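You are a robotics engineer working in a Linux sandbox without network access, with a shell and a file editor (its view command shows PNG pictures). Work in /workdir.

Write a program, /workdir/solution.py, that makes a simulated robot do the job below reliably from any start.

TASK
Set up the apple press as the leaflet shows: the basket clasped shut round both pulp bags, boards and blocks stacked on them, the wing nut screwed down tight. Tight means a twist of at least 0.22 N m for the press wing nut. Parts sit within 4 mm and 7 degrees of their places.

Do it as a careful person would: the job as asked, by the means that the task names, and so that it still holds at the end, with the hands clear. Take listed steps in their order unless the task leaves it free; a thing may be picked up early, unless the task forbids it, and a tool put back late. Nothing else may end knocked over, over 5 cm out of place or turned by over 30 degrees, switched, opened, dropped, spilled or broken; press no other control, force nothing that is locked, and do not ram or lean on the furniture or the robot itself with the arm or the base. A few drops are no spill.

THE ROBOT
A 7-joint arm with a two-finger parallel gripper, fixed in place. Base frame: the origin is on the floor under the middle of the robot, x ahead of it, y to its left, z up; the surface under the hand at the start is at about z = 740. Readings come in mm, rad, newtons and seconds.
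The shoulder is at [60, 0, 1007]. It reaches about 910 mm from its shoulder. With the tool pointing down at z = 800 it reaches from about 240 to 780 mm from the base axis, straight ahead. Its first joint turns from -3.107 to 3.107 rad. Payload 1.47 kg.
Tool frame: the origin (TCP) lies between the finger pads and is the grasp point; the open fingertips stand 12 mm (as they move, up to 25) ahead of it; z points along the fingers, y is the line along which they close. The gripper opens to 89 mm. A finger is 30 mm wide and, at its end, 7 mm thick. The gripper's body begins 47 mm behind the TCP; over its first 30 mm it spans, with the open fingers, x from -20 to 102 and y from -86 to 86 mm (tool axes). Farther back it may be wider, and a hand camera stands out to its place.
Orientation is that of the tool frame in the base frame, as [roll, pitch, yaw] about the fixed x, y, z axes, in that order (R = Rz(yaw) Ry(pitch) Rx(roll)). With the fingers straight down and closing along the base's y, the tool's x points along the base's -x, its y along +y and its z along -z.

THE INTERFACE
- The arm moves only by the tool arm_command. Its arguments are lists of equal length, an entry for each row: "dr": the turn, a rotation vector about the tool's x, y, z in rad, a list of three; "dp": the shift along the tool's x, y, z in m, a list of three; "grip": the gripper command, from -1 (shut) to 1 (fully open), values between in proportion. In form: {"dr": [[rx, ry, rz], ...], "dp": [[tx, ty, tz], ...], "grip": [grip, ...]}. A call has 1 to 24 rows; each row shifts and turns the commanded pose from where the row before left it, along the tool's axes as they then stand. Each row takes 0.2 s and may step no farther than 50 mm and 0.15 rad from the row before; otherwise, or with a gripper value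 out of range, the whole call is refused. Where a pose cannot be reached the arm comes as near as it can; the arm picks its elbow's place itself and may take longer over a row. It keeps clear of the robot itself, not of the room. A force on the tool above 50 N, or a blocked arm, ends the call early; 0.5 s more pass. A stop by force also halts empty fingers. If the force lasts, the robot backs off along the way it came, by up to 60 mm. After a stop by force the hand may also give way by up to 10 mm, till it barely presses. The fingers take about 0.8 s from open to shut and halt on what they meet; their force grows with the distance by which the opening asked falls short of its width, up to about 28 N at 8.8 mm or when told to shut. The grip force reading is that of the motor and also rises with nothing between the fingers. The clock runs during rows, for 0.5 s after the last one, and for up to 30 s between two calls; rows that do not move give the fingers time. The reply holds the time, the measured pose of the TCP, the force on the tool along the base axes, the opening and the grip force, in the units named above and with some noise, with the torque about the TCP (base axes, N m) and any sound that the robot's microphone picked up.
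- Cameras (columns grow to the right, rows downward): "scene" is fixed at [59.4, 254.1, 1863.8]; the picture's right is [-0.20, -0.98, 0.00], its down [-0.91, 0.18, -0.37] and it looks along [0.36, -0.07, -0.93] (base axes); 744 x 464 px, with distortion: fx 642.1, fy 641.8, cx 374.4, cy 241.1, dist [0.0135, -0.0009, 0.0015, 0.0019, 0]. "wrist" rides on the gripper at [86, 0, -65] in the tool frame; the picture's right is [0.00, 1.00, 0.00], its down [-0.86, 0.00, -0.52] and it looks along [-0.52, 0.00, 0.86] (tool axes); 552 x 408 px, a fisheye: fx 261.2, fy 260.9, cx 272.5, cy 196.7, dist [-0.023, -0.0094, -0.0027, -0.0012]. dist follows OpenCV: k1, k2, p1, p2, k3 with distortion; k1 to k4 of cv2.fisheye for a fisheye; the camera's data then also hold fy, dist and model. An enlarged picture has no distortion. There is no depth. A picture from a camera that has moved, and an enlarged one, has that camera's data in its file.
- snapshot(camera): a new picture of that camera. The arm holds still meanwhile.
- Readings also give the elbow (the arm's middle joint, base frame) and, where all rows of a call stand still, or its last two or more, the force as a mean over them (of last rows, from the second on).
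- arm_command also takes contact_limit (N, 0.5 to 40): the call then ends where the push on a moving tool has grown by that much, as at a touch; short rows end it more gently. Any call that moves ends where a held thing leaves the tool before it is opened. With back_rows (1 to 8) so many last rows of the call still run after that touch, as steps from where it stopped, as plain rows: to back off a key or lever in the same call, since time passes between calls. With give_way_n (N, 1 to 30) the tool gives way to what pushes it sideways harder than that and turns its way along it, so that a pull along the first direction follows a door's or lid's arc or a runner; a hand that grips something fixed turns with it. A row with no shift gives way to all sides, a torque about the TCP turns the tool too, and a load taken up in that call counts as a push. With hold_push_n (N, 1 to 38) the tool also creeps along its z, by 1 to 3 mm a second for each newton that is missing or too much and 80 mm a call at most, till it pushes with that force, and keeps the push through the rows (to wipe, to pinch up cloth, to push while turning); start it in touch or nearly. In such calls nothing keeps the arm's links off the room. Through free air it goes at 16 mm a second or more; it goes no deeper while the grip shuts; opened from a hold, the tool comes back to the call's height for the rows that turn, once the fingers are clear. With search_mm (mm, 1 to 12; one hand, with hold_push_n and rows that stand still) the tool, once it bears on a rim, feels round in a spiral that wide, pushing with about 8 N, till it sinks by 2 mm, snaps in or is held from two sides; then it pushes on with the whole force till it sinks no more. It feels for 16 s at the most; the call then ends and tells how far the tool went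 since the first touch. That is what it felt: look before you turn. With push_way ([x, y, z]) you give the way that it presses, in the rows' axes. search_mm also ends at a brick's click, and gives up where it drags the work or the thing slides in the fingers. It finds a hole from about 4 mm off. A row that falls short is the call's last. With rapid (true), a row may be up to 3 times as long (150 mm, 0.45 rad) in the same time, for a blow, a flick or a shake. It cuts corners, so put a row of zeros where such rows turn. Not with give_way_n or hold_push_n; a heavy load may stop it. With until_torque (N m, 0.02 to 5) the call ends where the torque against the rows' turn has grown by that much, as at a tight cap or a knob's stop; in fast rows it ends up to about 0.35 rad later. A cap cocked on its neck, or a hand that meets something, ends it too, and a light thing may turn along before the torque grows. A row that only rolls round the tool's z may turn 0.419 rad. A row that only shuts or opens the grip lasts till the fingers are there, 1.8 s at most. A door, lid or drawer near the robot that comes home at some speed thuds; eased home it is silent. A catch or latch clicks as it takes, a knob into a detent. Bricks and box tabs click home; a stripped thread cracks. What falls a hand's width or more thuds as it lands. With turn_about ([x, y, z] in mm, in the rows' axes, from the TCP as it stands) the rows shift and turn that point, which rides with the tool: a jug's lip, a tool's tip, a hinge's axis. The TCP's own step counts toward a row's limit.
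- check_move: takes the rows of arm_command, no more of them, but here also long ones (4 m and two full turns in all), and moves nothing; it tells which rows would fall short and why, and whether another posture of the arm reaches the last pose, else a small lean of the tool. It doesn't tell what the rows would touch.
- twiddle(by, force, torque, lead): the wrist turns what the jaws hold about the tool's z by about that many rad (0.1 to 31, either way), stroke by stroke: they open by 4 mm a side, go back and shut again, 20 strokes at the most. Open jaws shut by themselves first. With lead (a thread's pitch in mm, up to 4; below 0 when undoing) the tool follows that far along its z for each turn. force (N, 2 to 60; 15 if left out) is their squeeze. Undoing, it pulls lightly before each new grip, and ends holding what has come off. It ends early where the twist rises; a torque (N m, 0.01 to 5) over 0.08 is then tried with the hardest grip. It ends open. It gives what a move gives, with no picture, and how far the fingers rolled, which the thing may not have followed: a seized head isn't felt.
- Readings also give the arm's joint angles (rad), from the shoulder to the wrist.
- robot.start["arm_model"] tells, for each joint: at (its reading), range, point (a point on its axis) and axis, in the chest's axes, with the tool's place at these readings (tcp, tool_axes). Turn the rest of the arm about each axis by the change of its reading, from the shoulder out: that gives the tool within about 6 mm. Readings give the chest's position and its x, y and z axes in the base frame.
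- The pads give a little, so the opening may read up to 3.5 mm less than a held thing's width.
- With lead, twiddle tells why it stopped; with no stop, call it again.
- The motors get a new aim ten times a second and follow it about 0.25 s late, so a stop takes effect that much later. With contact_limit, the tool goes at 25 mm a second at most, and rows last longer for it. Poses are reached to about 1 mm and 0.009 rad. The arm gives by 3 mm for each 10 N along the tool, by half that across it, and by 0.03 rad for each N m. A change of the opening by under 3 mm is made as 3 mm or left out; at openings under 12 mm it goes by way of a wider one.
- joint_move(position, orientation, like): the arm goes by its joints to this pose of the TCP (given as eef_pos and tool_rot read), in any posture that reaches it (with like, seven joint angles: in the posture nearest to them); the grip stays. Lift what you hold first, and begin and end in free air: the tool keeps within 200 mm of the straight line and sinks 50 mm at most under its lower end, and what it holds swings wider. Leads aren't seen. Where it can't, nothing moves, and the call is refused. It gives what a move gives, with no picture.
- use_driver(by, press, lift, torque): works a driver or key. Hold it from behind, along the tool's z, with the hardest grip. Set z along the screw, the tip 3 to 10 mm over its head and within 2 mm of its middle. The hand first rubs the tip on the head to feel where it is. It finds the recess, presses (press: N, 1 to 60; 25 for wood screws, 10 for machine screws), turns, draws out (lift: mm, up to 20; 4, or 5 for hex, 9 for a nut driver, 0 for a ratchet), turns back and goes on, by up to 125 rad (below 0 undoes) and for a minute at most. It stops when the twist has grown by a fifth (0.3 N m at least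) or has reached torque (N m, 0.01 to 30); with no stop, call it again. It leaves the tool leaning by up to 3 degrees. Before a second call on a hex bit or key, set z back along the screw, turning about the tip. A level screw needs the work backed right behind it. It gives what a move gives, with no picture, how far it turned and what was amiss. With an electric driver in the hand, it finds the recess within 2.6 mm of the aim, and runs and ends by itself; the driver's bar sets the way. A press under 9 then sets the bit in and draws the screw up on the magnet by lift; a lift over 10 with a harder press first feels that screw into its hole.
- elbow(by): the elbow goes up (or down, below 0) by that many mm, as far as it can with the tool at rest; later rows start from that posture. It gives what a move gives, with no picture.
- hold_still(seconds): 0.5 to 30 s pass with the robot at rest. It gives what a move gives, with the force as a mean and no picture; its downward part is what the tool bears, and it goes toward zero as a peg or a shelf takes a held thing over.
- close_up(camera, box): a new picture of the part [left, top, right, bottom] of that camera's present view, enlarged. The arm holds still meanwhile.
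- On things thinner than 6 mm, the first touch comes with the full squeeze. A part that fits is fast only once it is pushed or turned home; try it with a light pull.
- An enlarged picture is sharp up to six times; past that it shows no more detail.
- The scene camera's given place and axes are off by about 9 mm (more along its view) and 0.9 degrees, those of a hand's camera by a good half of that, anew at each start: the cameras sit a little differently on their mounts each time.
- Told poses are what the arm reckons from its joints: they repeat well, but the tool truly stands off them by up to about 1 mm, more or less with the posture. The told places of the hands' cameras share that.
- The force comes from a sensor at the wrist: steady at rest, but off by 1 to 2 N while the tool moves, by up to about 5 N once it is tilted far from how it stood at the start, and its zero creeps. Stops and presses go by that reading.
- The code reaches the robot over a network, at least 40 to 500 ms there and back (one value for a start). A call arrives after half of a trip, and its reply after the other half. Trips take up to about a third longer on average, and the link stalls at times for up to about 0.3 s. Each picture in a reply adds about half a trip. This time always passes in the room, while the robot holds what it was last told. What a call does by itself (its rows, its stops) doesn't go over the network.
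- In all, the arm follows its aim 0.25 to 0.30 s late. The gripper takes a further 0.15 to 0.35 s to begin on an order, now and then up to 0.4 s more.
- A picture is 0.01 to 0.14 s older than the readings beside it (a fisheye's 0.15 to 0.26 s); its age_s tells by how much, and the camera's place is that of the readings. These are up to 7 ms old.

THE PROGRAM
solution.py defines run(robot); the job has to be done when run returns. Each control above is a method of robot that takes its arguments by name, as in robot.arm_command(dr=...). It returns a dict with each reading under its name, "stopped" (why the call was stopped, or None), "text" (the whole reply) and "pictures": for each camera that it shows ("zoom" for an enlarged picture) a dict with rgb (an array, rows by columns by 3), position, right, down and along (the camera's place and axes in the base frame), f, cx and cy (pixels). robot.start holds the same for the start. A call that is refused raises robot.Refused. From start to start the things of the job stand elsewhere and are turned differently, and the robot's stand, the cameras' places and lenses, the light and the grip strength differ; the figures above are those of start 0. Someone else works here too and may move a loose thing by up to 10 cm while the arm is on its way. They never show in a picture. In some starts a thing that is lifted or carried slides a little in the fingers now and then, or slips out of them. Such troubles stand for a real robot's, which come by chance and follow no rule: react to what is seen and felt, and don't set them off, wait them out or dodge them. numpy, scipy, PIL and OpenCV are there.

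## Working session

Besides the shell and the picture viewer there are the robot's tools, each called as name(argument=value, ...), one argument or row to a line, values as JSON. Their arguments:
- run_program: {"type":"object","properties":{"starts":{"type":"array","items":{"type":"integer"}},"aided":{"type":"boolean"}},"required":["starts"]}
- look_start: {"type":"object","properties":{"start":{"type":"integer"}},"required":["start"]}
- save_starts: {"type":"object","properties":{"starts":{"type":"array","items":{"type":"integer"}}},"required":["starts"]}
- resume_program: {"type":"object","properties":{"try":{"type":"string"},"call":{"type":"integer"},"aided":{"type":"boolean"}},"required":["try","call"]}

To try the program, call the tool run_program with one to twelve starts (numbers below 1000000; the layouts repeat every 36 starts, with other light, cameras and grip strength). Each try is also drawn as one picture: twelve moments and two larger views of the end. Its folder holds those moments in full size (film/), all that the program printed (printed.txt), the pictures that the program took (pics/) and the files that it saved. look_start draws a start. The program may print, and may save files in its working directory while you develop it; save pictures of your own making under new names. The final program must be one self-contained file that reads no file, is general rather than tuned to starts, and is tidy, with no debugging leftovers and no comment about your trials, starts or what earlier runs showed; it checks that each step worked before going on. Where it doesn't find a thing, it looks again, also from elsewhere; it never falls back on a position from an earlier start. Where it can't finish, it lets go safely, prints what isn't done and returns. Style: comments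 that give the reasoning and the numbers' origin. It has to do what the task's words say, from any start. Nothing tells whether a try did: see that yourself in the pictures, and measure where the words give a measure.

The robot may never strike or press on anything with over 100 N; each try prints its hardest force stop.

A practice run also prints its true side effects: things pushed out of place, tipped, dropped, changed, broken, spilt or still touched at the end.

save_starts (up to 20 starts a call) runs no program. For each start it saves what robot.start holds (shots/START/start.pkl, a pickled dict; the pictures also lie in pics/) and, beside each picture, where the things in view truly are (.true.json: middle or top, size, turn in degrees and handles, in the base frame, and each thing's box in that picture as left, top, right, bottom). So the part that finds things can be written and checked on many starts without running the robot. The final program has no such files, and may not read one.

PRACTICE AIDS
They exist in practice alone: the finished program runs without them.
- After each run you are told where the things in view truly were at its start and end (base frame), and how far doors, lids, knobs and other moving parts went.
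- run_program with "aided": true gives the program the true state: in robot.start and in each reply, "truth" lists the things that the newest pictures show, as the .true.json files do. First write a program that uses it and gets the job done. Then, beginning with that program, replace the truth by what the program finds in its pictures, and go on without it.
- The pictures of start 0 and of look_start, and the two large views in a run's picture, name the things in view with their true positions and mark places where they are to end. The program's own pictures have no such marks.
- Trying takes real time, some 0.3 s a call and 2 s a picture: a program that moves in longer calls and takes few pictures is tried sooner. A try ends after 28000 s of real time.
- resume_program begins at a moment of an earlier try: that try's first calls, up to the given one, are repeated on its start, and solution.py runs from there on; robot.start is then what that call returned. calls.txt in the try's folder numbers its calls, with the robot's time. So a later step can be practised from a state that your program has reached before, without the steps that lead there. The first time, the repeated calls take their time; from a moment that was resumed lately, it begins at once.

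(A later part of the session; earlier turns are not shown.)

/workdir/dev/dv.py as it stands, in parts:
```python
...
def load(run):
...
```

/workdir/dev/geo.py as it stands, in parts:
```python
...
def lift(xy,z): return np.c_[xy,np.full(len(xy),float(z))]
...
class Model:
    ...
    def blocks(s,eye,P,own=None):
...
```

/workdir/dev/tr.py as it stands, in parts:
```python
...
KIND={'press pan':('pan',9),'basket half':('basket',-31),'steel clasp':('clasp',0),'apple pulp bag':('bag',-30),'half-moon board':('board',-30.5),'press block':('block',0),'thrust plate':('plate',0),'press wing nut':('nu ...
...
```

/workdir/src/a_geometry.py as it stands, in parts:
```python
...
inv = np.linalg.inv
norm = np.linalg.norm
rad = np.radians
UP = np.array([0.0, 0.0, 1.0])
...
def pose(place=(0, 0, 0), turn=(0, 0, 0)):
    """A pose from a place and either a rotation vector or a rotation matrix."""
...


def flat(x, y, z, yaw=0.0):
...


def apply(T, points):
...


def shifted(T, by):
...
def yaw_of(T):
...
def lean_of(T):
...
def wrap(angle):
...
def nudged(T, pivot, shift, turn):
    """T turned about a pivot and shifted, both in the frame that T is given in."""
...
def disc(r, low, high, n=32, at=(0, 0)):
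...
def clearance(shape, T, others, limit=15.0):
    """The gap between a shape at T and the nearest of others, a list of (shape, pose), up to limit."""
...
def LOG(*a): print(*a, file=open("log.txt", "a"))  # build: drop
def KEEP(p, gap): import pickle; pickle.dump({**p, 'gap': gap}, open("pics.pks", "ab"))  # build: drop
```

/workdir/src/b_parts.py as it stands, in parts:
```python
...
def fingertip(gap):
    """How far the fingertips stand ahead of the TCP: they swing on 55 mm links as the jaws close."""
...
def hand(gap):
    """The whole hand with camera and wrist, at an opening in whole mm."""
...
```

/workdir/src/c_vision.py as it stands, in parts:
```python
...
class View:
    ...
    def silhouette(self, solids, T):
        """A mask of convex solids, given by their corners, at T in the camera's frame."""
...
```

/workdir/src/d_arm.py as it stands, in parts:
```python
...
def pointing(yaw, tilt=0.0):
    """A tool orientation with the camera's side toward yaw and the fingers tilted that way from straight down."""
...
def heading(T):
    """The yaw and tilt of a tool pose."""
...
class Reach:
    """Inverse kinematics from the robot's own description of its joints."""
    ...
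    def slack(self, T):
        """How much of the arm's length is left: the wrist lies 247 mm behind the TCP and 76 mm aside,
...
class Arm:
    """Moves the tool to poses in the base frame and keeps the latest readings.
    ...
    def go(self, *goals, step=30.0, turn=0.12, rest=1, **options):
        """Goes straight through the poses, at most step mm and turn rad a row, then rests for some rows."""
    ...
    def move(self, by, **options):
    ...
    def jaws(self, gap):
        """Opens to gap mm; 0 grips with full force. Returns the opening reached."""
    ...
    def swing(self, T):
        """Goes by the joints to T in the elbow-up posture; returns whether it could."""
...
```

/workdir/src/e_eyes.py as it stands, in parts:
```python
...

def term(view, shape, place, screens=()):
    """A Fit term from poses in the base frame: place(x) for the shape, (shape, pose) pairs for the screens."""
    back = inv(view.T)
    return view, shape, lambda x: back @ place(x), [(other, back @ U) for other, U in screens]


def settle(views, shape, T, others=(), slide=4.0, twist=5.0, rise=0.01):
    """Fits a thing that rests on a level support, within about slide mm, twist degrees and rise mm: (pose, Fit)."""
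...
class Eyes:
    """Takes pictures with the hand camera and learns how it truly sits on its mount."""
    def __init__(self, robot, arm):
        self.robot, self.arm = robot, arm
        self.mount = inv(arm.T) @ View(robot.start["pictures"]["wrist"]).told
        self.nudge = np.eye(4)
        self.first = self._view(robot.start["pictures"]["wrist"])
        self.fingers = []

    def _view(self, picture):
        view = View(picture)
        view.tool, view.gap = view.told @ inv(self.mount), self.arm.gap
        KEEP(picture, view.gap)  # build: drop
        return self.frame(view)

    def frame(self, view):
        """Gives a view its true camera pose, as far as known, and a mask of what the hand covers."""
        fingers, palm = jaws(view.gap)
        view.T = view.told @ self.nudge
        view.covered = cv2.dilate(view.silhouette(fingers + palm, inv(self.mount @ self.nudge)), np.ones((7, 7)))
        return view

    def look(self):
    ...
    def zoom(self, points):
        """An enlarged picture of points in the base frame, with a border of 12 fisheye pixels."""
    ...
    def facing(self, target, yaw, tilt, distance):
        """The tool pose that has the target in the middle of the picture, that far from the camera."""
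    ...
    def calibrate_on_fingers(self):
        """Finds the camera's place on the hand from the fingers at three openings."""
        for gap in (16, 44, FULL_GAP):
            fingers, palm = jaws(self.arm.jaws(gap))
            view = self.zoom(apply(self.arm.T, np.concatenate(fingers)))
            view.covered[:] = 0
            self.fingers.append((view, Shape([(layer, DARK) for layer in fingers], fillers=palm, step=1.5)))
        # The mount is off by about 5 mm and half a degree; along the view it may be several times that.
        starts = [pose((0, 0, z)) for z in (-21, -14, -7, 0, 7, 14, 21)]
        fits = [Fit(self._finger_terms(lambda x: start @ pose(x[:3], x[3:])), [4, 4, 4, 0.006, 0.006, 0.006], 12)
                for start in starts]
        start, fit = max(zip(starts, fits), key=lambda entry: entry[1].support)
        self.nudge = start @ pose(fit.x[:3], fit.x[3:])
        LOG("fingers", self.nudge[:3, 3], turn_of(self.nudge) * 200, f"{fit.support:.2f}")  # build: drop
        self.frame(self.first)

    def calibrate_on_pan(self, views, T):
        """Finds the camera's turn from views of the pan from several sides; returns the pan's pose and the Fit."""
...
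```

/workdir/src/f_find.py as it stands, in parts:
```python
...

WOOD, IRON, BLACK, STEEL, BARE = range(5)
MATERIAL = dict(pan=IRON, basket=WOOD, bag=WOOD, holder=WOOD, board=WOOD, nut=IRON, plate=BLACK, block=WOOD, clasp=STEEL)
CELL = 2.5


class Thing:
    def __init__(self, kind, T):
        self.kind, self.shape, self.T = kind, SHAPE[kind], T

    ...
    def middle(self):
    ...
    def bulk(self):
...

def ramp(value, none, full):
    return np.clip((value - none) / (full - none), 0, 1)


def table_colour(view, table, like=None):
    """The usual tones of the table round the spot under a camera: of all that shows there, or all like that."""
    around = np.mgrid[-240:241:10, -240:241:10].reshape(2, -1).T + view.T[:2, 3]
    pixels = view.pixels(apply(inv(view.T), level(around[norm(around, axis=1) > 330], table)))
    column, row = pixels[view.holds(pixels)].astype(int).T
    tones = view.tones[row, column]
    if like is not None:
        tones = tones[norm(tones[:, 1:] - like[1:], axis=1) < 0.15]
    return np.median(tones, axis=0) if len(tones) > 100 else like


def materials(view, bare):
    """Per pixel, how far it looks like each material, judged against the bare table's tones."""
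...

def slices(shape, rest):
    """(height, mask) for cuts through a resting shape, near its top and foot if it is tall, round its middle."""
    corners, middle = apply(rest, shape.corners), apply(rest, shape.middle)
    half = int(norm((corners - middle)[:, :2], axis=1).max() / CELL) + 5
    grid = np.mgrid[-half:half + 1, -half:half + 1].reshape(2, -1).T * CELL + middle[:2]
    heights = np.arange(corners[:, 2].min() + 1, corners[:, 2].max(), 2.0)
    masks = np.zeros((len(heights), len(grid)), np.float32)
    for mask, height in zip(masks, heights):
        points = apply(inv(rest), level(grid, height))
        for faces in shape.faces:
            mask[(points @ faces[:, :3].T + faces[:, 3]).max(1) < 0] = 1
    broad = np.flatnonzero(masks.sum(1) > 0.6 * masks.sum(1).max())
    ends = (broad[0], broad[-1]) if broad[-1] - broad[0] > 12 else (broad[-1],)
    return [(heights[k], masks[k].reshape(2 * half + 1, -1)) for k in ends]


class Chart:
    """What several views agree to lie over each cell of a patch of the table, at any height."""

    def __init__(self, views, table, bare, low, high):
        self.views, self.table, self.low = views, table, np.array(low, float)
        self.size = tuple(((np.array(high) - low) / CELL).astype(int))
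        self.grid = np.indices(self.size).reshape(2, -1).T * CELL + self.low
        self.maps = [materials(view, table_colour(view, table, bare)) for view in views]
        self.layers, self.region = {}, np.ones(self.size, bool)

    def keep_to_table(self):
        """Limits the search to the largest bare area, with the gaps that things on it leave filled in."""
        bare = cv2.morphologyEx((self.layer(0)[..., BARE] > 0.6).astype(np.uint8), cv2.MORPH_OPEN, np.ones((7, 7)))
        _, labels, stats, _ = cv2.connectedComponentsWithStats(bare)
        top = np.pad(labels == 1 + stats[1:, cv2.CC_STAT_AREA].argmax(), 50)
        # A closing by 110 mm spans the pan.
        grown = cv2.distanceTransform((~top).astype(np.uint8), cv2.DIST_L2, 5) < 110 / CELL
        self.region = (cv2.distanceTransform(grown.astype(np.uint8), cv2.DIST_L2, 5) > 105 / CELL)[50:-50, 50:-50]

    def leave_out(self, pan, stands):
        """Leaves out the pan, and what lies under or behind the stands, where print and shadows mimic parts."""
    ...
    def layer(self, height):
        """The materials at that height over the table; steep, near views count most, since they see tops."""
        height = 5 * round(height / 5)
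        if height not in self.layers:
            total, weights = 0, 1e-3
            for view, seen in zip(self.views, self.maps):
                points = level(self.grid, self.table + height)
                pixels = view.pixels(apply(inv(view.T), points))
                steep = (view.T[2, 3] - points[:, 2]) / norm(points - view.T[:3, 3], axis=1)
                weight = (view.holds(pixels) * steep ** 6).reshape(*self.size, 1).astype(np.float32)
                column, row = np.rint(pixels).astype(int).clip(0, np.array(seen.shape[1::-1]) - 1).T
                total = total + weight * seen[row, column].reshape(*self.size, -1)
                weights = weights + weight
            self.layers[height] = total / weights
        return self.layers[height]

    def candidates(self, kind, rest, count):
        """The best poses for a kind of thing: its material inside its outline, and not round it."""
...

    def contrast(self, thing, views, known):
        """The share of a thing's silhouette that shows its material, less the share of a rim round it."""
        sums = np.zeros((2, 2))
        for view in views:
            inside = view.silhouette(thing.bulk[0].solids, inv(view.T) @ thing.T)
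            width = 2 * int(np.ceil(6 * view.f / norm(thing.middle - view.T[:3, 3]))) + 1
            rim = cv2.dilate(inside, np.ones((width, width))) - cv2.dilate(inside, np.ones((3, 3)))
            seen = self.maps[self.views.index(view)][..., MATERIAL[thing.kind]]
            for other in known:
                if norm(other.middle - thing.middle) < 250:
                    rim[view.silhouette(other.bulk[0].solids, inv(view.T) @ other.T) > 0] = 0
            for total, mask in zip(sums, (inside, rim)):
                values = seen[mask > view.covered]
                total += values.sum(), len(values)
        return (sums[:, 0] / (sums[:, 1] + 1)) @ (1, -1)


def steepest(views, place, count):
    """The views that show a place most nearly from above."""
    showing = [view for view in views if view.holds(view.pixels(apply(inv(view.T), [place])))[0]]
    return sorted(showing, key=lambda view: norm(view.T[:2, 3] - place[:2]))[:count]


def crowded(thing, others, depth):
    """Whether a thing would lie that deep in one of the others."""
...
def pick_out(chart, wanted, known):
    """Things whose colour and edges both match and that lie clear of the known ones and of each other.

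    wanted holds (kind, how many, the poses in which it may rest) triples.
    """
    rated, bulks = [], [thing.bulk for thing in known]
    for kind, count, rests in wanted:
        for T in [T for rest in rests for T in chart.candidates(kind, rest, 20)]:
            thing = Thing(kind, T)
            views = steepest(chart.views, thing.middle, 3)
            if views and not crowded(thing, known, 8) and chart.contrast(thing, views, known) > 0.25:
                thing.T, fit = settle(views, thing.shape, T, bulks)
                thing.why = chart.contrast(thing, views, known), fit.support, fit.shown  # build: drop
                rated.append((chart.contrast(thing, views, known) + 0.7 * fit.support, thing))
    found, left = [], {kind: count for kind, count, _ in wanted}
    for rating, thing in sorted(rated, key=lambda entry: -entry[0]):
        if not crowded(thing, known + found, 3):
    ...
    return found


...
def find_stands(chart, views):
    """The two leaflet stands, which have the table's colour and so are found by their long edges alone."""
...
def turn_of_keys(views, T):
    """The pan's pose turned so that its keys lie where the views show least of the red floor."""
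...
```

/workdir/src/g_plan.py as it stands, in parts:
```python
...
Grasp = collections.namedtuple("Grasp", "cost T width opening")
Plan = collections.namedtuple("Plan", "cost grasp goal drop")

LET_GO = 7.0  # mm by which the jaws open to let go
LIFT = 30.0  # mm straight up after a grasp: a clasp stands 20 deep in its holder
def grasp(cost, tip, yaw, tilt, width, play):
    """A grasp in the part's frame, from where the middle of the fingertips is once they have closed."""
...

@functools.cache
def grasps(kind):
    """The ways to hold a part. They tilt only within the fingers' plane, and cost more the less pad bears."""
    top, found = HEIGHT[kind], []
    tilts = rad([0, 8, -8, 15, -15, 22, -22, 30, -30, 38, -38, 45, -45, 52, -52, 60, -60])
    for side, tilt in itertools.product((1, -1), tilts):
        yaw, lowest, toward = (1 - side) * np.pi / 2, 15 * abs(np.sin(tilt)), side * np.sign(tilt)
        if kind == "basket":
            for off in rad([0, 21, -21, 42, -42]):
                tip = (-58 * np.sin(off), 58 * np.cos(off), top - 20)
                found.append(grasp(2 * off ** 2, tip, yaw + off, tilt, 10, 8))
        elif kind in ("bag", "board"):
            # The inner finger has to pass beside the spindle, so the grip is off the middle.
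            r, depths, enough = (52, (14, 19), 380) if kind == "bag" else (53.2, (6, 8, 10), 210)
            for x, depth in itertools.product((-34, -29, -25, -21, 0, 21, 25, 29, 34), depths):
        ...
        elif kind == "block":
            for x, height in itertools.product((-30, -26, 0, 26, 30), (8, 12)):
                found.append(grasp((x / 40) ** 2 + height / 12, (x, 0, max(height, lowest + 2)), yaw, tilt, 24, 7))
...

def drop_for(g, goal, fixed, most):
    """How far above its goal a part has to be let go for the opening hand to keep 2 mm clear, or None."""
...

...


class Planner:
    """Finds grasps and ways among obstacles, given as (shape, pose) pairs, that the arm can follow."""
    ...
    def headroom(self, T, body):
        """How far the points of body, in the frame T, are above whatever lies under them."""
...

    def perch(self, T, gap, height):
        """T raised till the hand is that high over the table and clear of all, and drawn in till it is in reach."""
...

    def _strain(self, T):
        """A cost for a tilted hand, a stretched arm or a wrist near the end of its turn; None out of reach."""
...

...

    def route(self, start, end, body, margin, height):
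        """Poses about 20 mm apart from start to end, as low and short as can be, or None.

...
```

```bash
cd /workdir; python - <<'E'
p='/workdir/src/g_plan.py'; s=open(p).read()
s=s.replace("LET_GO = 7.0","LET_GO = 6.0").replace("(-30, -26, 0, 26, 30), (8, 12))","(-30, -26, 0, 26, 30), (8, 11, 13))")
s=s.replace('''def drop_for(''','''@functools.cache
def slanting_grasps(kind):
    """Grasps with the jaws out of level, which hold only by edges but reach farther, to fetch a part nearer."""
    found = []
    for g, roll in itertools.product(grasps(kind), rad([8, -8, 16, -16, 24, -24])):
        tip = apply(g.T, fingertip(g.width) * UP)
        # The higher fingertip must still lie well under the part's top.
        if g.cost < 1.5 and tip[2] + (g.width / 2 + 7) * abs(np.sin(roll)) < HEIGHT[kind] - 5:
            T = nudged(g.T, tip, np.zeros(3), roll * np.cross(g.T[:3, 1], UP))
            found.append(Grasp(g.cost + 20 * roll ** 2, T, g.width + 14 * abs(roll), g.opening + 30 * abs(roll)))
    return found


def drop_for(''')
a=s.index('    def _strain('); b=s.index('    def route(')
s=s[:a]+'''    def _strain(self, T, leeway):
        """A cost for holding the tool at T, or None if that or the pose leeway from it is out of reach."""
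        if T[2, 2] > -0.47 or abs(T[2, 1]) > 0.45:
            return None
        joints = self.reach.joints(T)
        if joints is None or self.reach.joints(shifted(T, leeway)) is None:
            return None
        # A hand that leans back from its camera sees the work from above, which is better. It also
        # costs to stretch the arm, to straighten the wrist and to turn it near its end.
        tilt = heading(T)[1]
        return (tilt ** 2 * (1 if tilt > 0 else 3) + max(0, 40 - self.reach.slack(T)) / 15
                + max(0, 0.3 - abs(joints[5])) * 6 + max(0, abs(joints[6]) - 2.4) * 2)

    def plan(self, thing, choice, goals, leeway, fixed, most_drop):
        """The best Plan to take a thing by a grasp of the choice and lower it to one of the goals, or None.

        It must also be able to hover leeway off the goal, among the fixed obstacles there.
        """
        best, options = None, []
        for g in choice:
            take = thing.T @ g.T
            if apply(take, hand(round(g.width)).corners)[:, 2].min() > self.table - 1:
                strain = self._strain(take, LIFT * UP)
                if strain is not None:
                    options.append((g.cost + strain, g, take))
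        for cost, g, take in sorted(options, key=lambda option: option[0]):
            if best and cost >= best.cost:
                break
            room = min(clearance(hand(round(gap)), shifted(take, up * UP), self.obstacles, 12)
                       for gap, up in ((g.width, 0), (g.opening, 0), (g.opening, 20), (g.opening, 45)))
            for goal in goals if room > 2.5 else ():
                strain = self._strain(goal @ g.T, leeway)
                if strain is None or best and cost + 12 / room + strain >= best.cost + 1:
                    continue
                drop = drop_for(g, goal, fixed, most_drop)
                if drop is not None:
                    total = cost + 12 / room - 1 + strain + 0.08 * drop
                    if best is None or total < best.cost:
                        best = Plan(total, g, goal, drop)
        return best

'''+s[b:]
open(p,'w').write(s)

p='/workdir/src/f_find.py'; s=open(p).read()
# materials and table colour move to the eyes
a=s.index('def ramp('); b=s.index('def slices(')
moved=s[a:b]; s=s[:a]+s[b:]
s=s.replace("WOOD, IRON, BLACK, STEEL, BARE = range(5)\n","")
s=s.replace("def __init__(self, views, table, bare, low, high):","def __init__(self, views, table, low, high):")
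s=s.replace("        self.maps = [materials(view, table_colour(view, table, bare)) for view in views]\n","")
s=s.replace("for view, seen in zip(self.views, self.maps):","for view in self.views:").replace("np.array(seen.shape[1::-1])","np.array(view.rgb.shape[1::-1])").replace("weight * seen[row, column]","weight * view.materials[row, column]")
a=s.index('    def contrast('); b=s.index('def steepest(')
s=s[:a].rstrip()+'''


def contrast(thing, views, known):
    """The share of a thing's silhouette that shows its material, less the share of a rim round it."""
    sums = np.zeros((2, 2))
    for view in views:
        inside = view.silhouette(thing.bulk[0].solids, inv(view.T) @ thing.T)
        width = 2 * int(np.ceil(6 * view.f / norm(thing.middle - view.T[:3, 3]))) + 1
        rim = cv2.dilate(inside, np.ones((width, width))) - cv2.dilate(inside, np.ones((3, 3)))
        for other in known:
            if norm(other.middle - thing.middle) < 250:
                rim[view.silhouette(other.bulk[0].solids, inv(view.T) @ other.T) > 0] = 0
        for total, mask in zip(sums, (inside, rim)):
            values = view.materials[mask > view.covered, MATERIAL[thing.kind]]
            total += values.sum(), len(values)
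    return (sums[:, 0] / (sums[:, 1] + 1)) @ (1, -1)


def rate(thing, views, known, **play):
    """Settles a thing on the edges in the views and tells how well it matches: over 1 if true, under 0.8 if not."""
    thing.T, fit = settle(views, thing.shape, thing.T, [other.bulk for other in known], **play)
    thing.why = contrast(thing, views, known), fit.support, fit.shown  # build: drop
    return contrast(thing, views, known) + 0.7 * fit.support


'''+s[b:]
a=s.index("    rated, bulks = [], "); b=s.index("    found, left = ")
s=s[:a]+'''    rated = []
    for kind, count, rests in wanted:
        for T in [T for rest in rests for T in chart.candidates(kind, rest, 20)]:
            thing = Thing(kind, T)
            views = steepest(chart.views, thing.middle, 3)
            if views and not crowded(thing, known, 8) and contrast(thing, views, known) > 0.25:
                rated.append((rate(thing, views, known), thing))
'''+s[b:]
open(p,'w').write(s)

p='/workdir/src/e_eyes.py'; s=open(p).read()
s=s.replace("def term(","WOOD, IRON, BLACK, STEEL, BARE = range(5)\nTABLE = 740.0\n\n\n"+moved.replace("view, table, like","view, like").replace("> 330], table)","> 330], TABLE)")+"def term(")
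s=s.replace('''        self.nudge = np.eye(4)
        self.first = self._view(robot.start["pictures"]["wrist"])
        self.fingers = []
''','''        self.nudge, self.bare, self.fingers = np.eye(4), None, []
        self.first = self._view(robot.start["pictures"]["wrist"])
        self.bare = table_colour(self.first)
''')
s=s.replace('''"""Gives a view its true camera pose, as far as known, and a mask of what the hand covers."""''','''"""Gives a view its true camera pose as far as known, a mask of what the hand covers, and its materials."""''')
s=s.replace('''np.ones((7, 7)))
        return view''','''np.ones((7, 7)))
        view.materials = materials(view, self.bare if view.fisheye is None else table_colour(view, self.bare))
        return view''')
s=s.replace("        self.frame(self.first)\n","")
open(p,'w').write(s)
E
cat > src/h_job.py <<'E'
from g_plan import *  # build: drop


# ---------------------------------------------------------------- the job

# What goes where, in the leaflet's order: a kind of part and its seats in the pan's frame. Halves are
# aimed outward by half their play, so that they clear each other, the keys and the spindle.
HALF_TURN = flat(0, 0, 0, np.pi)
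STEPS = [(kind, [seat] if kind in ("plate", "nut") else [seat, HALF_TURN @ seat]) for kind, seat in [
    ("basket", flat(0, 1.1, FLOOR)), ("clasp", flat(EYE_X, 0, 99)), ("bag", flat(0, 0.8, FLOOR)),
    ("board", flat(0, 0.6, 130)), ("block", flat(21, 0, 144, np.pi / 2)), ("block", flat(0, 21, 164)),
    ("plate", flat(0, 0, 184)), ("nut", flat(0, 0, SPINDLE_TOP - 2))]]
# How high over its seat a part is lined up: about 10 mm over the rim, eye or spindle that it has to pass.
HOVER = dict(basket=24, clasp=35, bag=104, board=18, block=12, plate=41, nut=12)
# How far a part may be let go over its seat where the fingers do not fit into the basket or between blocks.
MOST_DROP = dict(bag=33, board=9, block=3)


def flipped(kind):
    return nudged(np.eye(4), SHAPE[kind].middle, np.zeros(3), (0, np.pi, 0))


def symmetries(kind):
    """The turns after which a part looks the same."""
    turns = [flat(0, 0, 0, rad(a)) for a in range(0, 360, dict(plate=30, nut=30, clasp=180, block=180).get(kind, 360))]
    return turns + [turn @ flipped(kind) for turn in turns if kind in ("bag", "board", "block")]


class Unfinished(Exception):
    """The job cannot go on."""


class Lost(Exception):
    """A part is not where it was thought to be."""


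class Job:
    def __init__(self, robot):
        self.arm = Arm(robot)
        self.eyes, self.reach = Eyes(robot, self.arm), self.arm.reach
        self.table, self.ground = TABLE, None
        self.stands, self.loose, self.press = [], [], []

    @property
    def pan(self):
        return self.press[0]

    def others(self, thing=None):
        return [other for other in self.stands + self.loose + self.press if other is not thing]

    def planner(self, but=None):
        return Planner(self.reach, self.table, [other.bulk for other in self.others(but)])

    def fixed(self, but=None):
        """The obstacles round the seats, with the pan as the hollow thing that it is."""
        return [(other.shape, other.T) for other in self.others(but)]

    # ------------------------------------------------------------ getting about and finding things

    def travel(self, T, height=110.0):
        """Brings the empty hand to T, over everything that stands on the table."""
        way = self.planner().route(self.arm.aim, T, hand(round(self.arm.gap)).skin, 25, height)
        if way is None or self.arm.go(*way, step=45, turn=0.14):
            raise Unfinished("the hand found no free way")

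    def sweep(self, bearings):
        """Fisheye views from 360 mm up, over the stands, by turns of the near and the far part of the table."""
        views = []
        for k, bearing in enumerate(rad(bearings)):
            r, tilt = ((340, 0.55), (510, 0.85))[k % 2]
            T = pose((*self.reach.shoulder[:2] + r * np.array([np.cos(bearing), np.sin(bearing)]), TABLE + 360),
                     pointing(bearing, tilt))
            if not (self.arm.go(T, step=45, turn=0.14, rest=2) is None if views else self.arm.swing(T)):
                raise Unfinished("the hand could not get over the table")
            views.append(self.eyes.look())
        return views

    def chart(self, views):
        spots = np.array([view.T[:2, 3] for view in views])
        chart = Chart(views, self.table, spots.min(0) - 430, spots.max(0) + 430)
        chart.keep_to_table()
        return chart

    def learn_pan(self, T):
        """Views the pan from four sides, which tells its pose, the table's height and the camera's turn."""
        views, bearing = [], self.reach.bearing(T[:3, 3])
        for side in (-2.3, -0.8, 0.8, 2.3):
            poses = [self.eyes.facing(apply(T, 70 * UP), bearing + side, tilt, 360) for tilt in (0, 0.15, 0.3, 0.45)]
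            if any(self.reach.slack(U) > 20 and self.arm.swing(U) for U in poses):
                views.append(self.eyes.zoom(apply(T, SHAPE["pan"].corners)))
        T, fit = self.eyes.calibrate_on_pan(views, turn_of_keys(views, settle(views, SHAPE["pan"], T, twist=0.1)[0]))
        if len(views) < 3 or fit.support < 0.5:
            raise Unfinished("the pan could not be measured")
        self.press, self.table = [Thing("pan", T)], T[2, 3]

    def survey(self):
        self.eyes.calibrate_on_fingers()
        views = self.sweep(np.linspace(-42, 94, 9))
        pans = pick_out(self.chart(views), [("pan", 1, [np.eye(4)])], [])
        if not pans:
            raise Unfinished("the pan was not found")
        self.learn_pan(pans[0].T)
        chart = self.chart([self.eyes.frame(view) for view in views])
        self.stands = find_stands(chart, views[1::2])
        chart.leave_out(self.pan, self.stands)
        self.ground = chart
        counts = dict(basket=2, bag=2, holder=1, board=2, nut=1, plate=1, block=4)
        self.loose = pick_out(chart, [(kind, count, [np.eye(4)]) for kind, count in counts.items()], self.others())
        for holder in [thing for thing in self.loose if thing.kind == "holder"]:
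            self.loose += [Thing("clasp", holder.T @ flat(x, 0, 4), holder) for x in (-25, 25)]

    def sight(self, thing, slide):
        """Measures a loose part, or the holder that it stands in, from where the hand is."""
        seen = thing.holder or thing
        riders = [other for other in self.loose if other.holder is seen]
        before = seen.T
        view = self.eyes.zoom(apply(seen.T, (seen.shape.corners - seen.shape.middle) * 1.2 + seen.shape.middle))
        rating = rate(seen, [view], self.others(seen), slide=slide, twist=slide)
        LOG("sight", seen.kind, seen.middle, seen.middle - apply(before, seen.shape.middle), np.array(seen.why) * 100, round(rating, 2)); TRUE(self, seen, view)  # build: drop
        if rating < 0.85:
            raise Lost
        for rider in riders:
            rider.T = seen.T @ inv(before) @ rider.T

    # ------------------------------------------------------------ taking and carrying

    def check_hold(self, g):
        if abs(self.arm.gap - g.width) > 3.5 or "left the tool" in (self.arm.stopped or ""):
            raise Lost

    def take(self, thing, g):
        """Looks at a part, grasps it and lifts it; returns its pose in the tool's frame."""
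        arm = self.arm
        arm.jaws(g.opening)
        lookout = self.planner().perch(thing.T @ g.T @ pose(-90 * UP), g.opening, 110)
        if lookout is None:
            raise Unfinished(f"no view of the {thing.kind} is in reach")
        self.travel(lookout)
        self.sight(thing, 4)
        # A last look from just above, since the part may have been moved while the arm came.
        self.travel(shifted(thing.T @ g.T, LIFT * UP), 0)
        self.sight(thing, 2)
        take = thing.T @ g.T
        arm.go(shifted(take, LIFT * UP))
        if arm.go(take, step=4, contact_limit=5) and arm.T[2, 3] > take[2, 3] + 4:
            raise Lost
        arm.jaws(0)
        held = inv(arm.T) @ thing.T
        self.check_hold(g)
        arm.move(LIFT * UP, step=8)
        self.check_hold(g)
        return held

    def carry(self, thing, g, held, goal):
        body = np.r_[hand(round(g.width)).skin, apply(held, thing.shape.skin)]
        planner = self.planner(thing)
        end = planner.within_reach(goal @ inv(held))
        way = None if end is None else planner.route(self.arm.aim, end, body, 14, 22)
        if way is None:
            raise Unfinished(f"no way to carry the {thing.kind} was found")
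        self.arm.go(*way, step=25)
        thing.T = self.arm.T @ held
        self.check_hold(g)

    # ------------------------------------------------------------ setting down

    def find_press(self, view, screens):
        """Fits the pan and what stands on it as one body, so that it is known in the same picture as a part."""
        start = shifted(self.pan.T, (self.table - self.pan.T[2, 3]) * UP)
        parts = [(part, inv(self.pan.T) @ part.T) for part in self.press]

        def moved(x):
            return shifted(start, x[:3]) @ flat(0, 0, 0, x[3])

        terms = [term(view, part.shape, lambda x, U=U: moved(x) @ U,
                      screens + [(other.shape, other.T) for other in self.press if other is not part])
                 for part, U in parts if part.kind not in ("bag", "clasp")]
        fit = Fit(terms, [2, 2, 0.8, 0.02], 6)
        LOG("  press", moved(fit.x)[:3, 3], fit.x * (1, 1, 1, 57), f"{fit.support:.2f} n{fit.count:.0f}")  # build: drop
        if fit.support < 0.3:
            raise Unfinished("the press is no longer where it was")
        for part, U in parts:
            part.T = moved(fit.x) @ U

    def look_at_press(self, thing):
        return self.eyes.zoom(np.r_[apply(thing.T, thing.shape.corners), apply(self.pan.T, disc(80, 100, 140, 8))])

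    def measure(self, thing, g, held):
        """Finds the held part and the press in one picture; returns the part's pose in the tool's frame."""
        self.check_hold(g)
        thing.T = self.arm.T @ held
        view = self.look_at_press(thing)
        tip = fingertip(g.width) * UP

        def slid(x):
            return view.tool @ nudged(held, tip, x[:3], x[3:])

        # Flat pads let a part slide and swing in their plane; only the curved basket wall also twists.
        twist = 0.04 if thing.kind in ("basket", "nut") else 0.01
        fit = Fit([term(view, thing.shape, slid, self.fixed(thing))], [2, 0.6, 2, 0.01, 0.04, twist], 7)
        thing.T = slid(fit.x)
        LOG("  held", fit.x * (1, 1, 1, 57, 57, 57), "+-", fit.error * (1, 1, 1, 57, 57, 57), f"{fit.support:.2f} n{fit.count:.0f}")  # build: drop
        self.find_press(view, [(thing.shape, thing.T)])
        TRUE(self, thing, view)  # build: drop
        return inv(view.tool) @ thing.T

    def line_up(self, thing, g, held, seat):
        """Hovers the part right over its seat, given in the pan's frame; returns its pose in the tool's frame."""
        for looks in range(4):
            held = self.measure(thing, g, held)
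            hover = shifted(self.pan.T @ seat, HOVER[thing.kind] * UP)
            off = norm((apply(hover, thing.shape.corners) - apply(thing.T, thing.shape.corners))[:, :2], axis=1).max()
            self.arm.go(hover @ inv(held), step=10, rest=2)
            if off < 1.5:
                break
        return held

    def lower(self, thing, g, held, goal, drop):
        """Lowers the part till it touches or is drop over its goal; returns how far short of that it stopped."""
        put = shifted(goal @ inv(held), drop * UP)
        if self.arm.aim[2, 3] < put[2, 3] + 45 or not self.arm.go(shifted(put, 40 * UP), step=4, contact_limit=6):
            self.arm.go(put if drop else shifted(put, -5 * UP), step=2, contact_limit=5)
        self.check_hold(g)
        thing.T = self.arm.T @ held
        LOG("  lowered", round(self.arm.T[2, 3] - put[2, 3], 1), "drop", drop)  # build: drop
        return self.arm.T[2, 3] - put[2, 3]

    def let_go(self):
        self.arm.jaws(self.arm.gap + LET_GO)
        self.arm.move(LIFT * UP, step=8)

    def seat(self, thing, plan, seat, outward):
        """Brings a part to its seat and checks there that it sits right."""
        g, seat = plan.grasp, inv(self.pan.T) @ plan.goal
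        held = self.take(thing, g)
        if not outward.any():
            # A part for the spindle first waits aside, so that the camera sees the spindle's top past it.
            outward = -(plan.goal @ g.T)[:3, 0] * (1, 1, 0)
        self.carry(thing, g, held, shifted(plan.goal, 40 * outward + (HOVER[thing.kind] + 8) * UP))
        for _ in range(3):
            held = self.line_up(thing, g, held, seat)
            if self.lower(thing, g, held, self.pan.T @ seat, plan.drop) < 3.5:
                break
            self.arm.go(shifted(self.pan.T @ seat @ inv(held), HOVER[thing.kind] * UP), step=8)
        else:
            raise Unfinished(f"the {thing.kind} would not go into its place")
        if thing.kind == "nut":
            return self.tighten(thing, held)
        self.let_go()
        thing.T = self.pan.T @ seat
        view = self.look_at_press(thing)
        self.find_press(view, [(thing.shape, thing.T)])
        thing.T, fit = settle([view], thing.shape, self.pan.T @ seat, self.fixed(thing), slide=1, twist=1.5, rise=0.7)
        LOG("  seated", fit.x, f"{fit.support:.2f} n{fit.count:.0f}"); TRUE(self, thing, view)  # build: drop
        self.loose.remove(thing)
        self.press.append(thing)
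        thing.holder = None

    def tighten(self, nut, held):
        LOG("TIGHTEN")  # build: drop

    # ------------------------------------------------------------ the steps

    def plan(self, thing, seat):
        """A Plan for a part to a seat in the pan's frame, and the direction from the spindle to that seat."""
        outward = apply(seat, thing.shape.middle) * (1, 1, 0)
        outward = self.pan.T[:3, :3] @ outward / norm(outward) if norm(outward) > 5 else np.zeros(3)
        goals = [self.pan.T @ seat @ turn for turn in symmetries(thing.kind)]
        return self.planner(thing.holder or thing).plan(thing, grasps(thing.kind), goals, HOVER[thing.kind] * UP,
                                                        self.fixed(thing), MOST_DROP.get(thing.kind, 0)), outward

    def do_step(self, kind, seats):
        seats = list(seats)
        while seats:
            things = sorted((thing for thing in self.loose if thing.kind == kind),
                            key=lambda thing: norm(thing.middle - self.pan.middle))
            if not things:
                raise Unfinished(f"a {kind} was not found")
            thing = things[0]
            plans = [(*self.plan(thing, seat), k) for k, seat in enumerate(seats)]
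            plans = [entry for entry in plans if entry[0]]
            if not plans:
                raise Unfinished(f"no way to take the {kind} was found")
            plan, outward, k = min(plans, key=lambda entry: entry[0].cost)
            LOG("==", kind, f"cost {plan.cost:.1f} drop {plan.drop:.0f} tilt {np.degrees(heading(thing.T @ plan.grasp.T)[1]):.0f}", plan.grasp.T[:3, 3])  # build: drop
            self.seat(thing, plan, seats.pop(k), outward)


def run(robot):
    job = Job(robot)
    job.survey()
    for kind, seats in STEPS:
        job.do_step(kind, seats)
E
python - <<'E'
p='/workdir/src/f_find.py'; s=open(p).read()
s=s.replace('''    def __init__(self, kind, T):
        self.kind, self.shape, self.T = kind, SHAPE[kind], T''','''    """Something on the table; a clasp also knows the holder that it stands in."""

    def __init__(self, kind, T, holder=None):
        self.kind, self.shape, self.T, self.holder = kind, SHAPE[kind], T, holder''')
open(p,'w').write(s)
p='/workdir/src/g_plan.py'; s=open(p).read()
a=s.index('    def perch('); b=s.index('    def _strain(')
s=s[:a]+'''    def within_reach(self, T, lift=lambda T: 0):
        """T, raised by lift(T) and drawn in toward the shoulder as far as the arm needs; or None."""
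        bearing = self.reach.bearing(T[:3, 3])
        for inward in range(0, 300, 10):
            U = shifted(T, -inward * np.array([np.cos(bearing), np.sin(bearing), 0]))
            U = shifted(U, lift(U) * UP)
            if self.reach.slack(U) > 12 and self.reach.joints(U, 0.05) is not None:
                return U
        return None

    def perch(self, T, gap, height):
        """A pose in reach near T with the hand at least that high over the table and clear of all; or None."""
        body = hand(round(gap)).skin
        return self.within_reach(T, lambda U: max(0, 25 - self.headroom(U, body), self.table + height - apply(U, body)[:, 2].min()))

'''+s[b:]
open(p,'w').write(s)
p='/workdir/src/h_job.py'; s=open(p).read()
s=s.replace("self.planner(thing.holder or thing).plan(","self.planner(thing).plan(")
open(p,'w').write(s)
p='/workdir/src/e_eyes.py'; s=open(p).read()
s=s.replace('''        KEEP(picture, view.gap)  # build: drop''','''        view.number = KEEP(picture, view.gap)  # build: drop''')
open(p,'w').write(s)
p='/workdir/src/a_geometry.py'; s=open(p).read()
s=s[:s.index('def KEEP')]+'''STATE = dict(n=-1, truth=None)  # build: drop
def KEEP(p, gap): import pickle; pickle.dump({**p, 'gap': gap, 'truth': STATE['truth']}, open("pics.pks", "ab")); STATE['n'] += 1; return STATE['n']  # build: drop
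def TRUE(job, thing, view): import probe; probe.compare(job, thing, view)  # build: drop
'''
open(p,'w').write(s)
E
cat > dev/probe.py <<'E'
"""practice-only logging against the truth"""
from tr import *
import pickle
NAME={v[0]:k for k,v in KIND.items()}; NAME['holder']='clasp holder'
class Spy:
    def __init__(s,robot): s.r=robot; s.start=robot.start; s.Refused=robot.Refused; STATE['truth']=robot.start.get('truth')
    def __getattr__(s,name):
        def call(**k):
            r=getattr(s.r,name)(**k)
            if r.get('truth'): STATE['truth']=r['truth']
            return r
        return call
def compare(job,thing,view):
    pickle.dump(dict(n=view.number,nudge=job.eyes.nudge,things=[(t.kind,t.T) for t in job.others(thing)+[thing]],press=len(job.press)),open('fits.pks','ab'))
    tr=STATE['truth'] or []; out=[]
    for t in (thing,job.pan):
        c=[u for u in tr if u['name']==NAME[t.kind]]
        if not c or t.kind=='pan' and norm(thing.middle[:2]-t.middle[:2])>130: continue
        off=dict(pan=(0,0,107),basket=(0,31,47),bag=(0,30,44),board=(0,30.5,7)).get(t.kind,t.shape.middle); m=apply(t.T,off)
        ce=lambda u:np.array(u['centre'])+(apply(flat(0,0,0,rad(u['yaw'])),(0,9,0)) if t.kind=='pan' else 0)
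        u=min(c,key=lambda u:norm(ce(u)-m)); out.append(f"{t.kind} {m-ce(u)} y{np.degrees(wrap(2*(yaw_of(t.T)-rad(u['yaw']))))/2:.1f} lean {np.degrees(lean_of(t.T)):.1f}/{u['tilt']}")
    LOG('    #%d err'%view.number,*out)
E
cat > solution.py <<'E'
import sys; sys.path[:0]=['/workdir/src','/workdir/dev']
import h_job, probe
def run(robot): h_job.run(probe.Spy(robot))
E
cd dev; python -c "import probe,h_job"
```

```text
(no output)
```

run_program(
  starts=[2],
  aided=true,
)

```text
start 2: the program crashed; ended at 8 s after 7 calls; force stops 0; side effects: none; picture: runs/014_start2/film.png
truly, at the start (base frame, mm): press pan middle [551.0, 0.0, 847.0], turned -90.0 degrees; basket half middle [485.0, 190.0, 787.0], turned -89.0 degrees; steel clasp middle [585.0, -373.0, 769.0], turned -111.0 degrees; apple pulp bag middle [600.0, 387.0, 784.0], turned -112.0 degrees; half-moon board middle [384.0, 167.0, 747.0], turned 45.0 degrees; basket half middle [606.0, 198.0, 787.0], turned -57.0 degrees; steel clasp middle [567.0, -419.0, 769.0], turned -111.0 degrees; apple pulp bag middle [497.0, 415.0, 784.0], turned 79.0 degrees; half-moon board middle [366.0, 316.0, 747.0], turned -140.0 degrees; press block middle [387.0, 45.0, 750.0], turned 0.0 degrees; press block middle [459.0, -344.0, 750.0], turned -69.0 degrees; press block middle [364.0, -85.0, 750.0], turned 98.0 degrees; press block middle [575.0, -147.0, 750.0], turned -171.0 degrees; thrust plate middle [459.0, -227.0, 748.0], turned -131.0 degrees; press wing nut middle [389.0, -393.0, 752.0], turned -98.0 degrees; leaflet middle [801.0, 267.0, 873.0], turned -89.0 degrees
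truly, at the end (base frame, mm): press pan middle [551.0, 0.0, 847.0], turned -90.0 degrees; basket half middle [485.0, 190.0, 787.0], turned -89.0 degrees; steel clasp middle [585.0, -373.0, 769.0], turned -111.0 degrees; apple pulp bag middle [600.0, 387.0, 784.0], turned -112.0 degrees; half-moon board middle [384.0, 167.0, 747.0], turned 45.0 degrees; basket half middle [606.0, 198.0, 787.0], turned -57.0 degrees; steel clasp middle [567.0, -419.0, 769.0], turned -111.0 degrees; apple pulp bag middle [497.0, 415.0, 784.0], turned 79.0 degrees; half-moon board middle [366.0, 316.0, 747.0], turned -140.0 degrees; press block middle [387.0, 45.0, 750.0], turned 0.0 degrees; press block middle [459.0, -344.0, 750.0], turned -69.0 degrees; press block middle [364.0, -85.0, 750.0], turned 98.0 degrees; press block middle [575.0, -147.0, 750.0], turned -171.0 degrees; thrust plate middle [459.0, -227.0, 748.0], turned -131.0 degrees; press wing nut middle [389.0, -393.0, 752.0], turned -98.0 degrees; leaflet middle [801.0, 267.0, 873.0], turned -89.0 degrees
Traceback (most recent call last):
  File "solution.py", line 3, in run
    def run(robot): h_job.run(probe.Spy(robot))
                    ~~~~~~~~~^^^^^^^^^^^^^^^^^^
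  File "/workdir/src/h_job.py", line 291, in run
    job.survey()
    ~~~~~~~~~~^^
  File "/workdir/src/h_job.py", line 98, in survey
    views = self.sweep(np.linspace(-42, 94, 9))
  File "/workdir/src/h_job.py", line 74, in sweep
    raise Unfinished("the hand could not get over the table")
h_job.Unfinished: the hand could not get over the table
```

```bash
cd /workdir/dev; cat ../runs/014_start2/log.txt | tail -2 | cut -c1-200; cat > q1.py <<'E'
from tr import *
st=pickle.load(open(f'/workdir/shots/2/start.pkl','rb')); R=Reach(st)
for r,t in ((340,.55),(360,.45),(380,.45),(380,.55),(400,.5),(510,.85)):
    print(r,t,R.joints(pose((60+r,0,1100),pointing(0,t)),.02),(pose((60+r,0,1100),pointing(0,t))@pose((86,0,-65)))[:3,3])
E
python q1.py
```

```text
fingers [ 2.7  0.9 -8.4] [ 0.3  2.2 -0.2] 0.73
refused it found no way there; nothing moved
340 0.55 [ 0.  -0.9  0.   2.6  0.   0.9 -0. ] [ 439.3    0.  1200.4]
360 0.45 [ 0.  -0.8  0.   2.5  0.   1.  -0. ] [ 469.2    0.  1195.9]
380 0.45 [ 0.  -0.7  0.   2.4  0.   1.  -0. ] [ 489.2    0.  1195.9]
380 0.55 [ 0.  -0.8  0.   2.5  0.   0.8 -0. ] [ 479.3    0.  1200.4]
400 0.5 [ 0.  -0.7  0.   2.4  0.   0.9 -0. ] [ 504.3    0.  1198.3]
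510 0.85 [ 0.  -0.4  0.   2.5  0.   0.2 -0. ] [ 577.9    0.  1207.5]
```

```bash
cd /workdir; python - <<'E'
p='/workdir/src/h_job.py'; s=open(p).read()
a=s.index('    def sweep('); b=s.index('    def chart(')
s=s[:a]+'''    def outlook(self, bearing, r, tilt):
        """A pose 360 mm over the table, well above the stands, with the camera on the far side."""
        return pose((*self.reach.shoulder[:2] + r * np.array([np.cos(bearing), np.sin(bearing)]), TABLE + 360),
                    pointing(bearing, tilt))

    def sweep(self, bearings):
        """Fisheye views by turns of the near and the far part of the table."""
        views = []
        for bearing, (r, tilt) in zip(rad(bearings), itertools.cycle([(350, 0.55), (510, 0.8)])):
            self.travel(self.outlook(bearing, r, tilt), ALOFT)
            views.append(self.eyes.look())
        return views

'''+s[b:]
s=s.replace('''            if any(self.reach.slack(U) > 20 and self.arm.swing(U) for U in poses):
''','''            poses = [U for U in poses if self.reach.slack(U) > 20 and self.reach.joints(U) is not None]
            if poses:
                self.travel(poses[0], ALOFT)
''')
s=s.replace('''        views = self.sweep(np.linspace''','''        # The arm starts with its elbow aside and its camera toward itself; all plans assume the elbow up.
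        if not any(self.arm.swing(self.outlook(bearing, r, 0.3)) for r in (470, 540, 400) for bearing in (0, 0.4, -0.4)):
            raise Unfinished("the arm could not raise its elbow")
        views = self.sweep(np.linspace''')
s=s.replace('''

def flipped''','''ALOFT = 280.0  # a height over the table that clears the stands (264 mm) before they are known


def flipped''',1)
s=s.replace("step=45, turn=0.14):\n            raise","step=45, turn=0.14, rest=2):\n            raise")
open(p,'w').write(s)
E
cat > solution.py <<'E'
import sys,traceback; sys.path[:0]=['/workdir/src','/workdir/dev']
import h_job, probe
def run(robot):
    try: h_job.run(probe.Spy(robot))
    except Exception as e: h_job.LOG(traceback.format_exc()); print('FAILED',repr(e))
E
```

```text
(no output)
```

run_program(
  starts=[2],
  aided=true,
)

```text
start 2: the program ran to its end; ended at 160 s after 72 calls; force stops 0; side effects: press half0 is still touched; picture: runs/015_start2/film.png
truly, at the start (base frame, mm): press pan middle [551.0, 0.0, 847.0], turned -90.0 degrees; basket half middle [485.0, 190.0, 787.0], turned -89.0 degrees; steel clasp middle [585.0, -373.0, 769.0], turned -111.0 degrees; apple pulp bag middle [600.0, 387.0, 784.0], turned -112.0 degrees; half-moon board middle [384.0, 167.0, 747.0], turned 45.0 degrees; basket half middle [606.0, 198.0, 787.0], turned -57.0 degrees; steel clasp middle [567.0, -419.0, 769.0], turned -111.0 degrees; apple pulp bag middle [497.0, 415.0, 784.0], turned 79.0 degrees; half-moon board middle [366.0, 316.0, 747.0], turned -140.0 degrees; press block middle [387.0, 45.0, 750.0], turned 0.0 degrees; press block middle [459.0, -344.0, 750.0], turned -69.0 degrees; press block middle [364.0, -85.0, 750.0], turned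 98.0 degrees; press block middle [575.0, -147.0, 750.0], turned -171.0 degrees; thrust plate middle [459.0, -227.0, 748.0], turned -131.0 degrees; press wing nut middle [389.0, -393.0, 752.0], turned -98.0 degrees; leaflet middle [801.0, 267.0, 873.0], turned -89.0 degrees
truly, at the end (base frame, mm): press pan middle [551.0, 0.0, 847.0], turned -90.0 degrees; basket half middle [530.0, -2.0, 849.0], turned 88.0 degrees; steel clasp middle [585.0, -373.0, 769.0], turned -111.0 degrees; apple pulp bag middle [600.0, 387.0, 784.0], turned -112.0 degrees; half-moon board middle [384.0, 167.0, 747.0], turned 45.0 degrees; basket half middle [606.0, 198.0, 787.0], turned -57.0 degrees; steel clasp middle [567.0, -419.0, 769.0], turned -111.0 degrees; apple pulp bag middle [497.0, 415.0, 784.0], turned 79.0 degrees; half-moon board middle [366.0, 316.0, 747.0], turned -140.0 degrees; press block middle [387.0, 45.0, 750.0], turned 0.0 degrees; press block middle [459.0, -344.0, 750.0], turned -69.0 degrees; press block middle [364.0, -85.0, 750.0], turned 98.0 degrees; press block middle [575.0, -147.0, 750.0], turned -171.0 degrees; thrust plate middle [459.0, -227.0, 748.0], turned -131.0 degrees; press wing nut middle [389.0, -393.0, 752.0], turned -98.0 degrees; leaflet middle [771.0, -260.0, 873.0], turned 90.0 degrees
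FAILED Unfinished('the basket would not go into its place')
```

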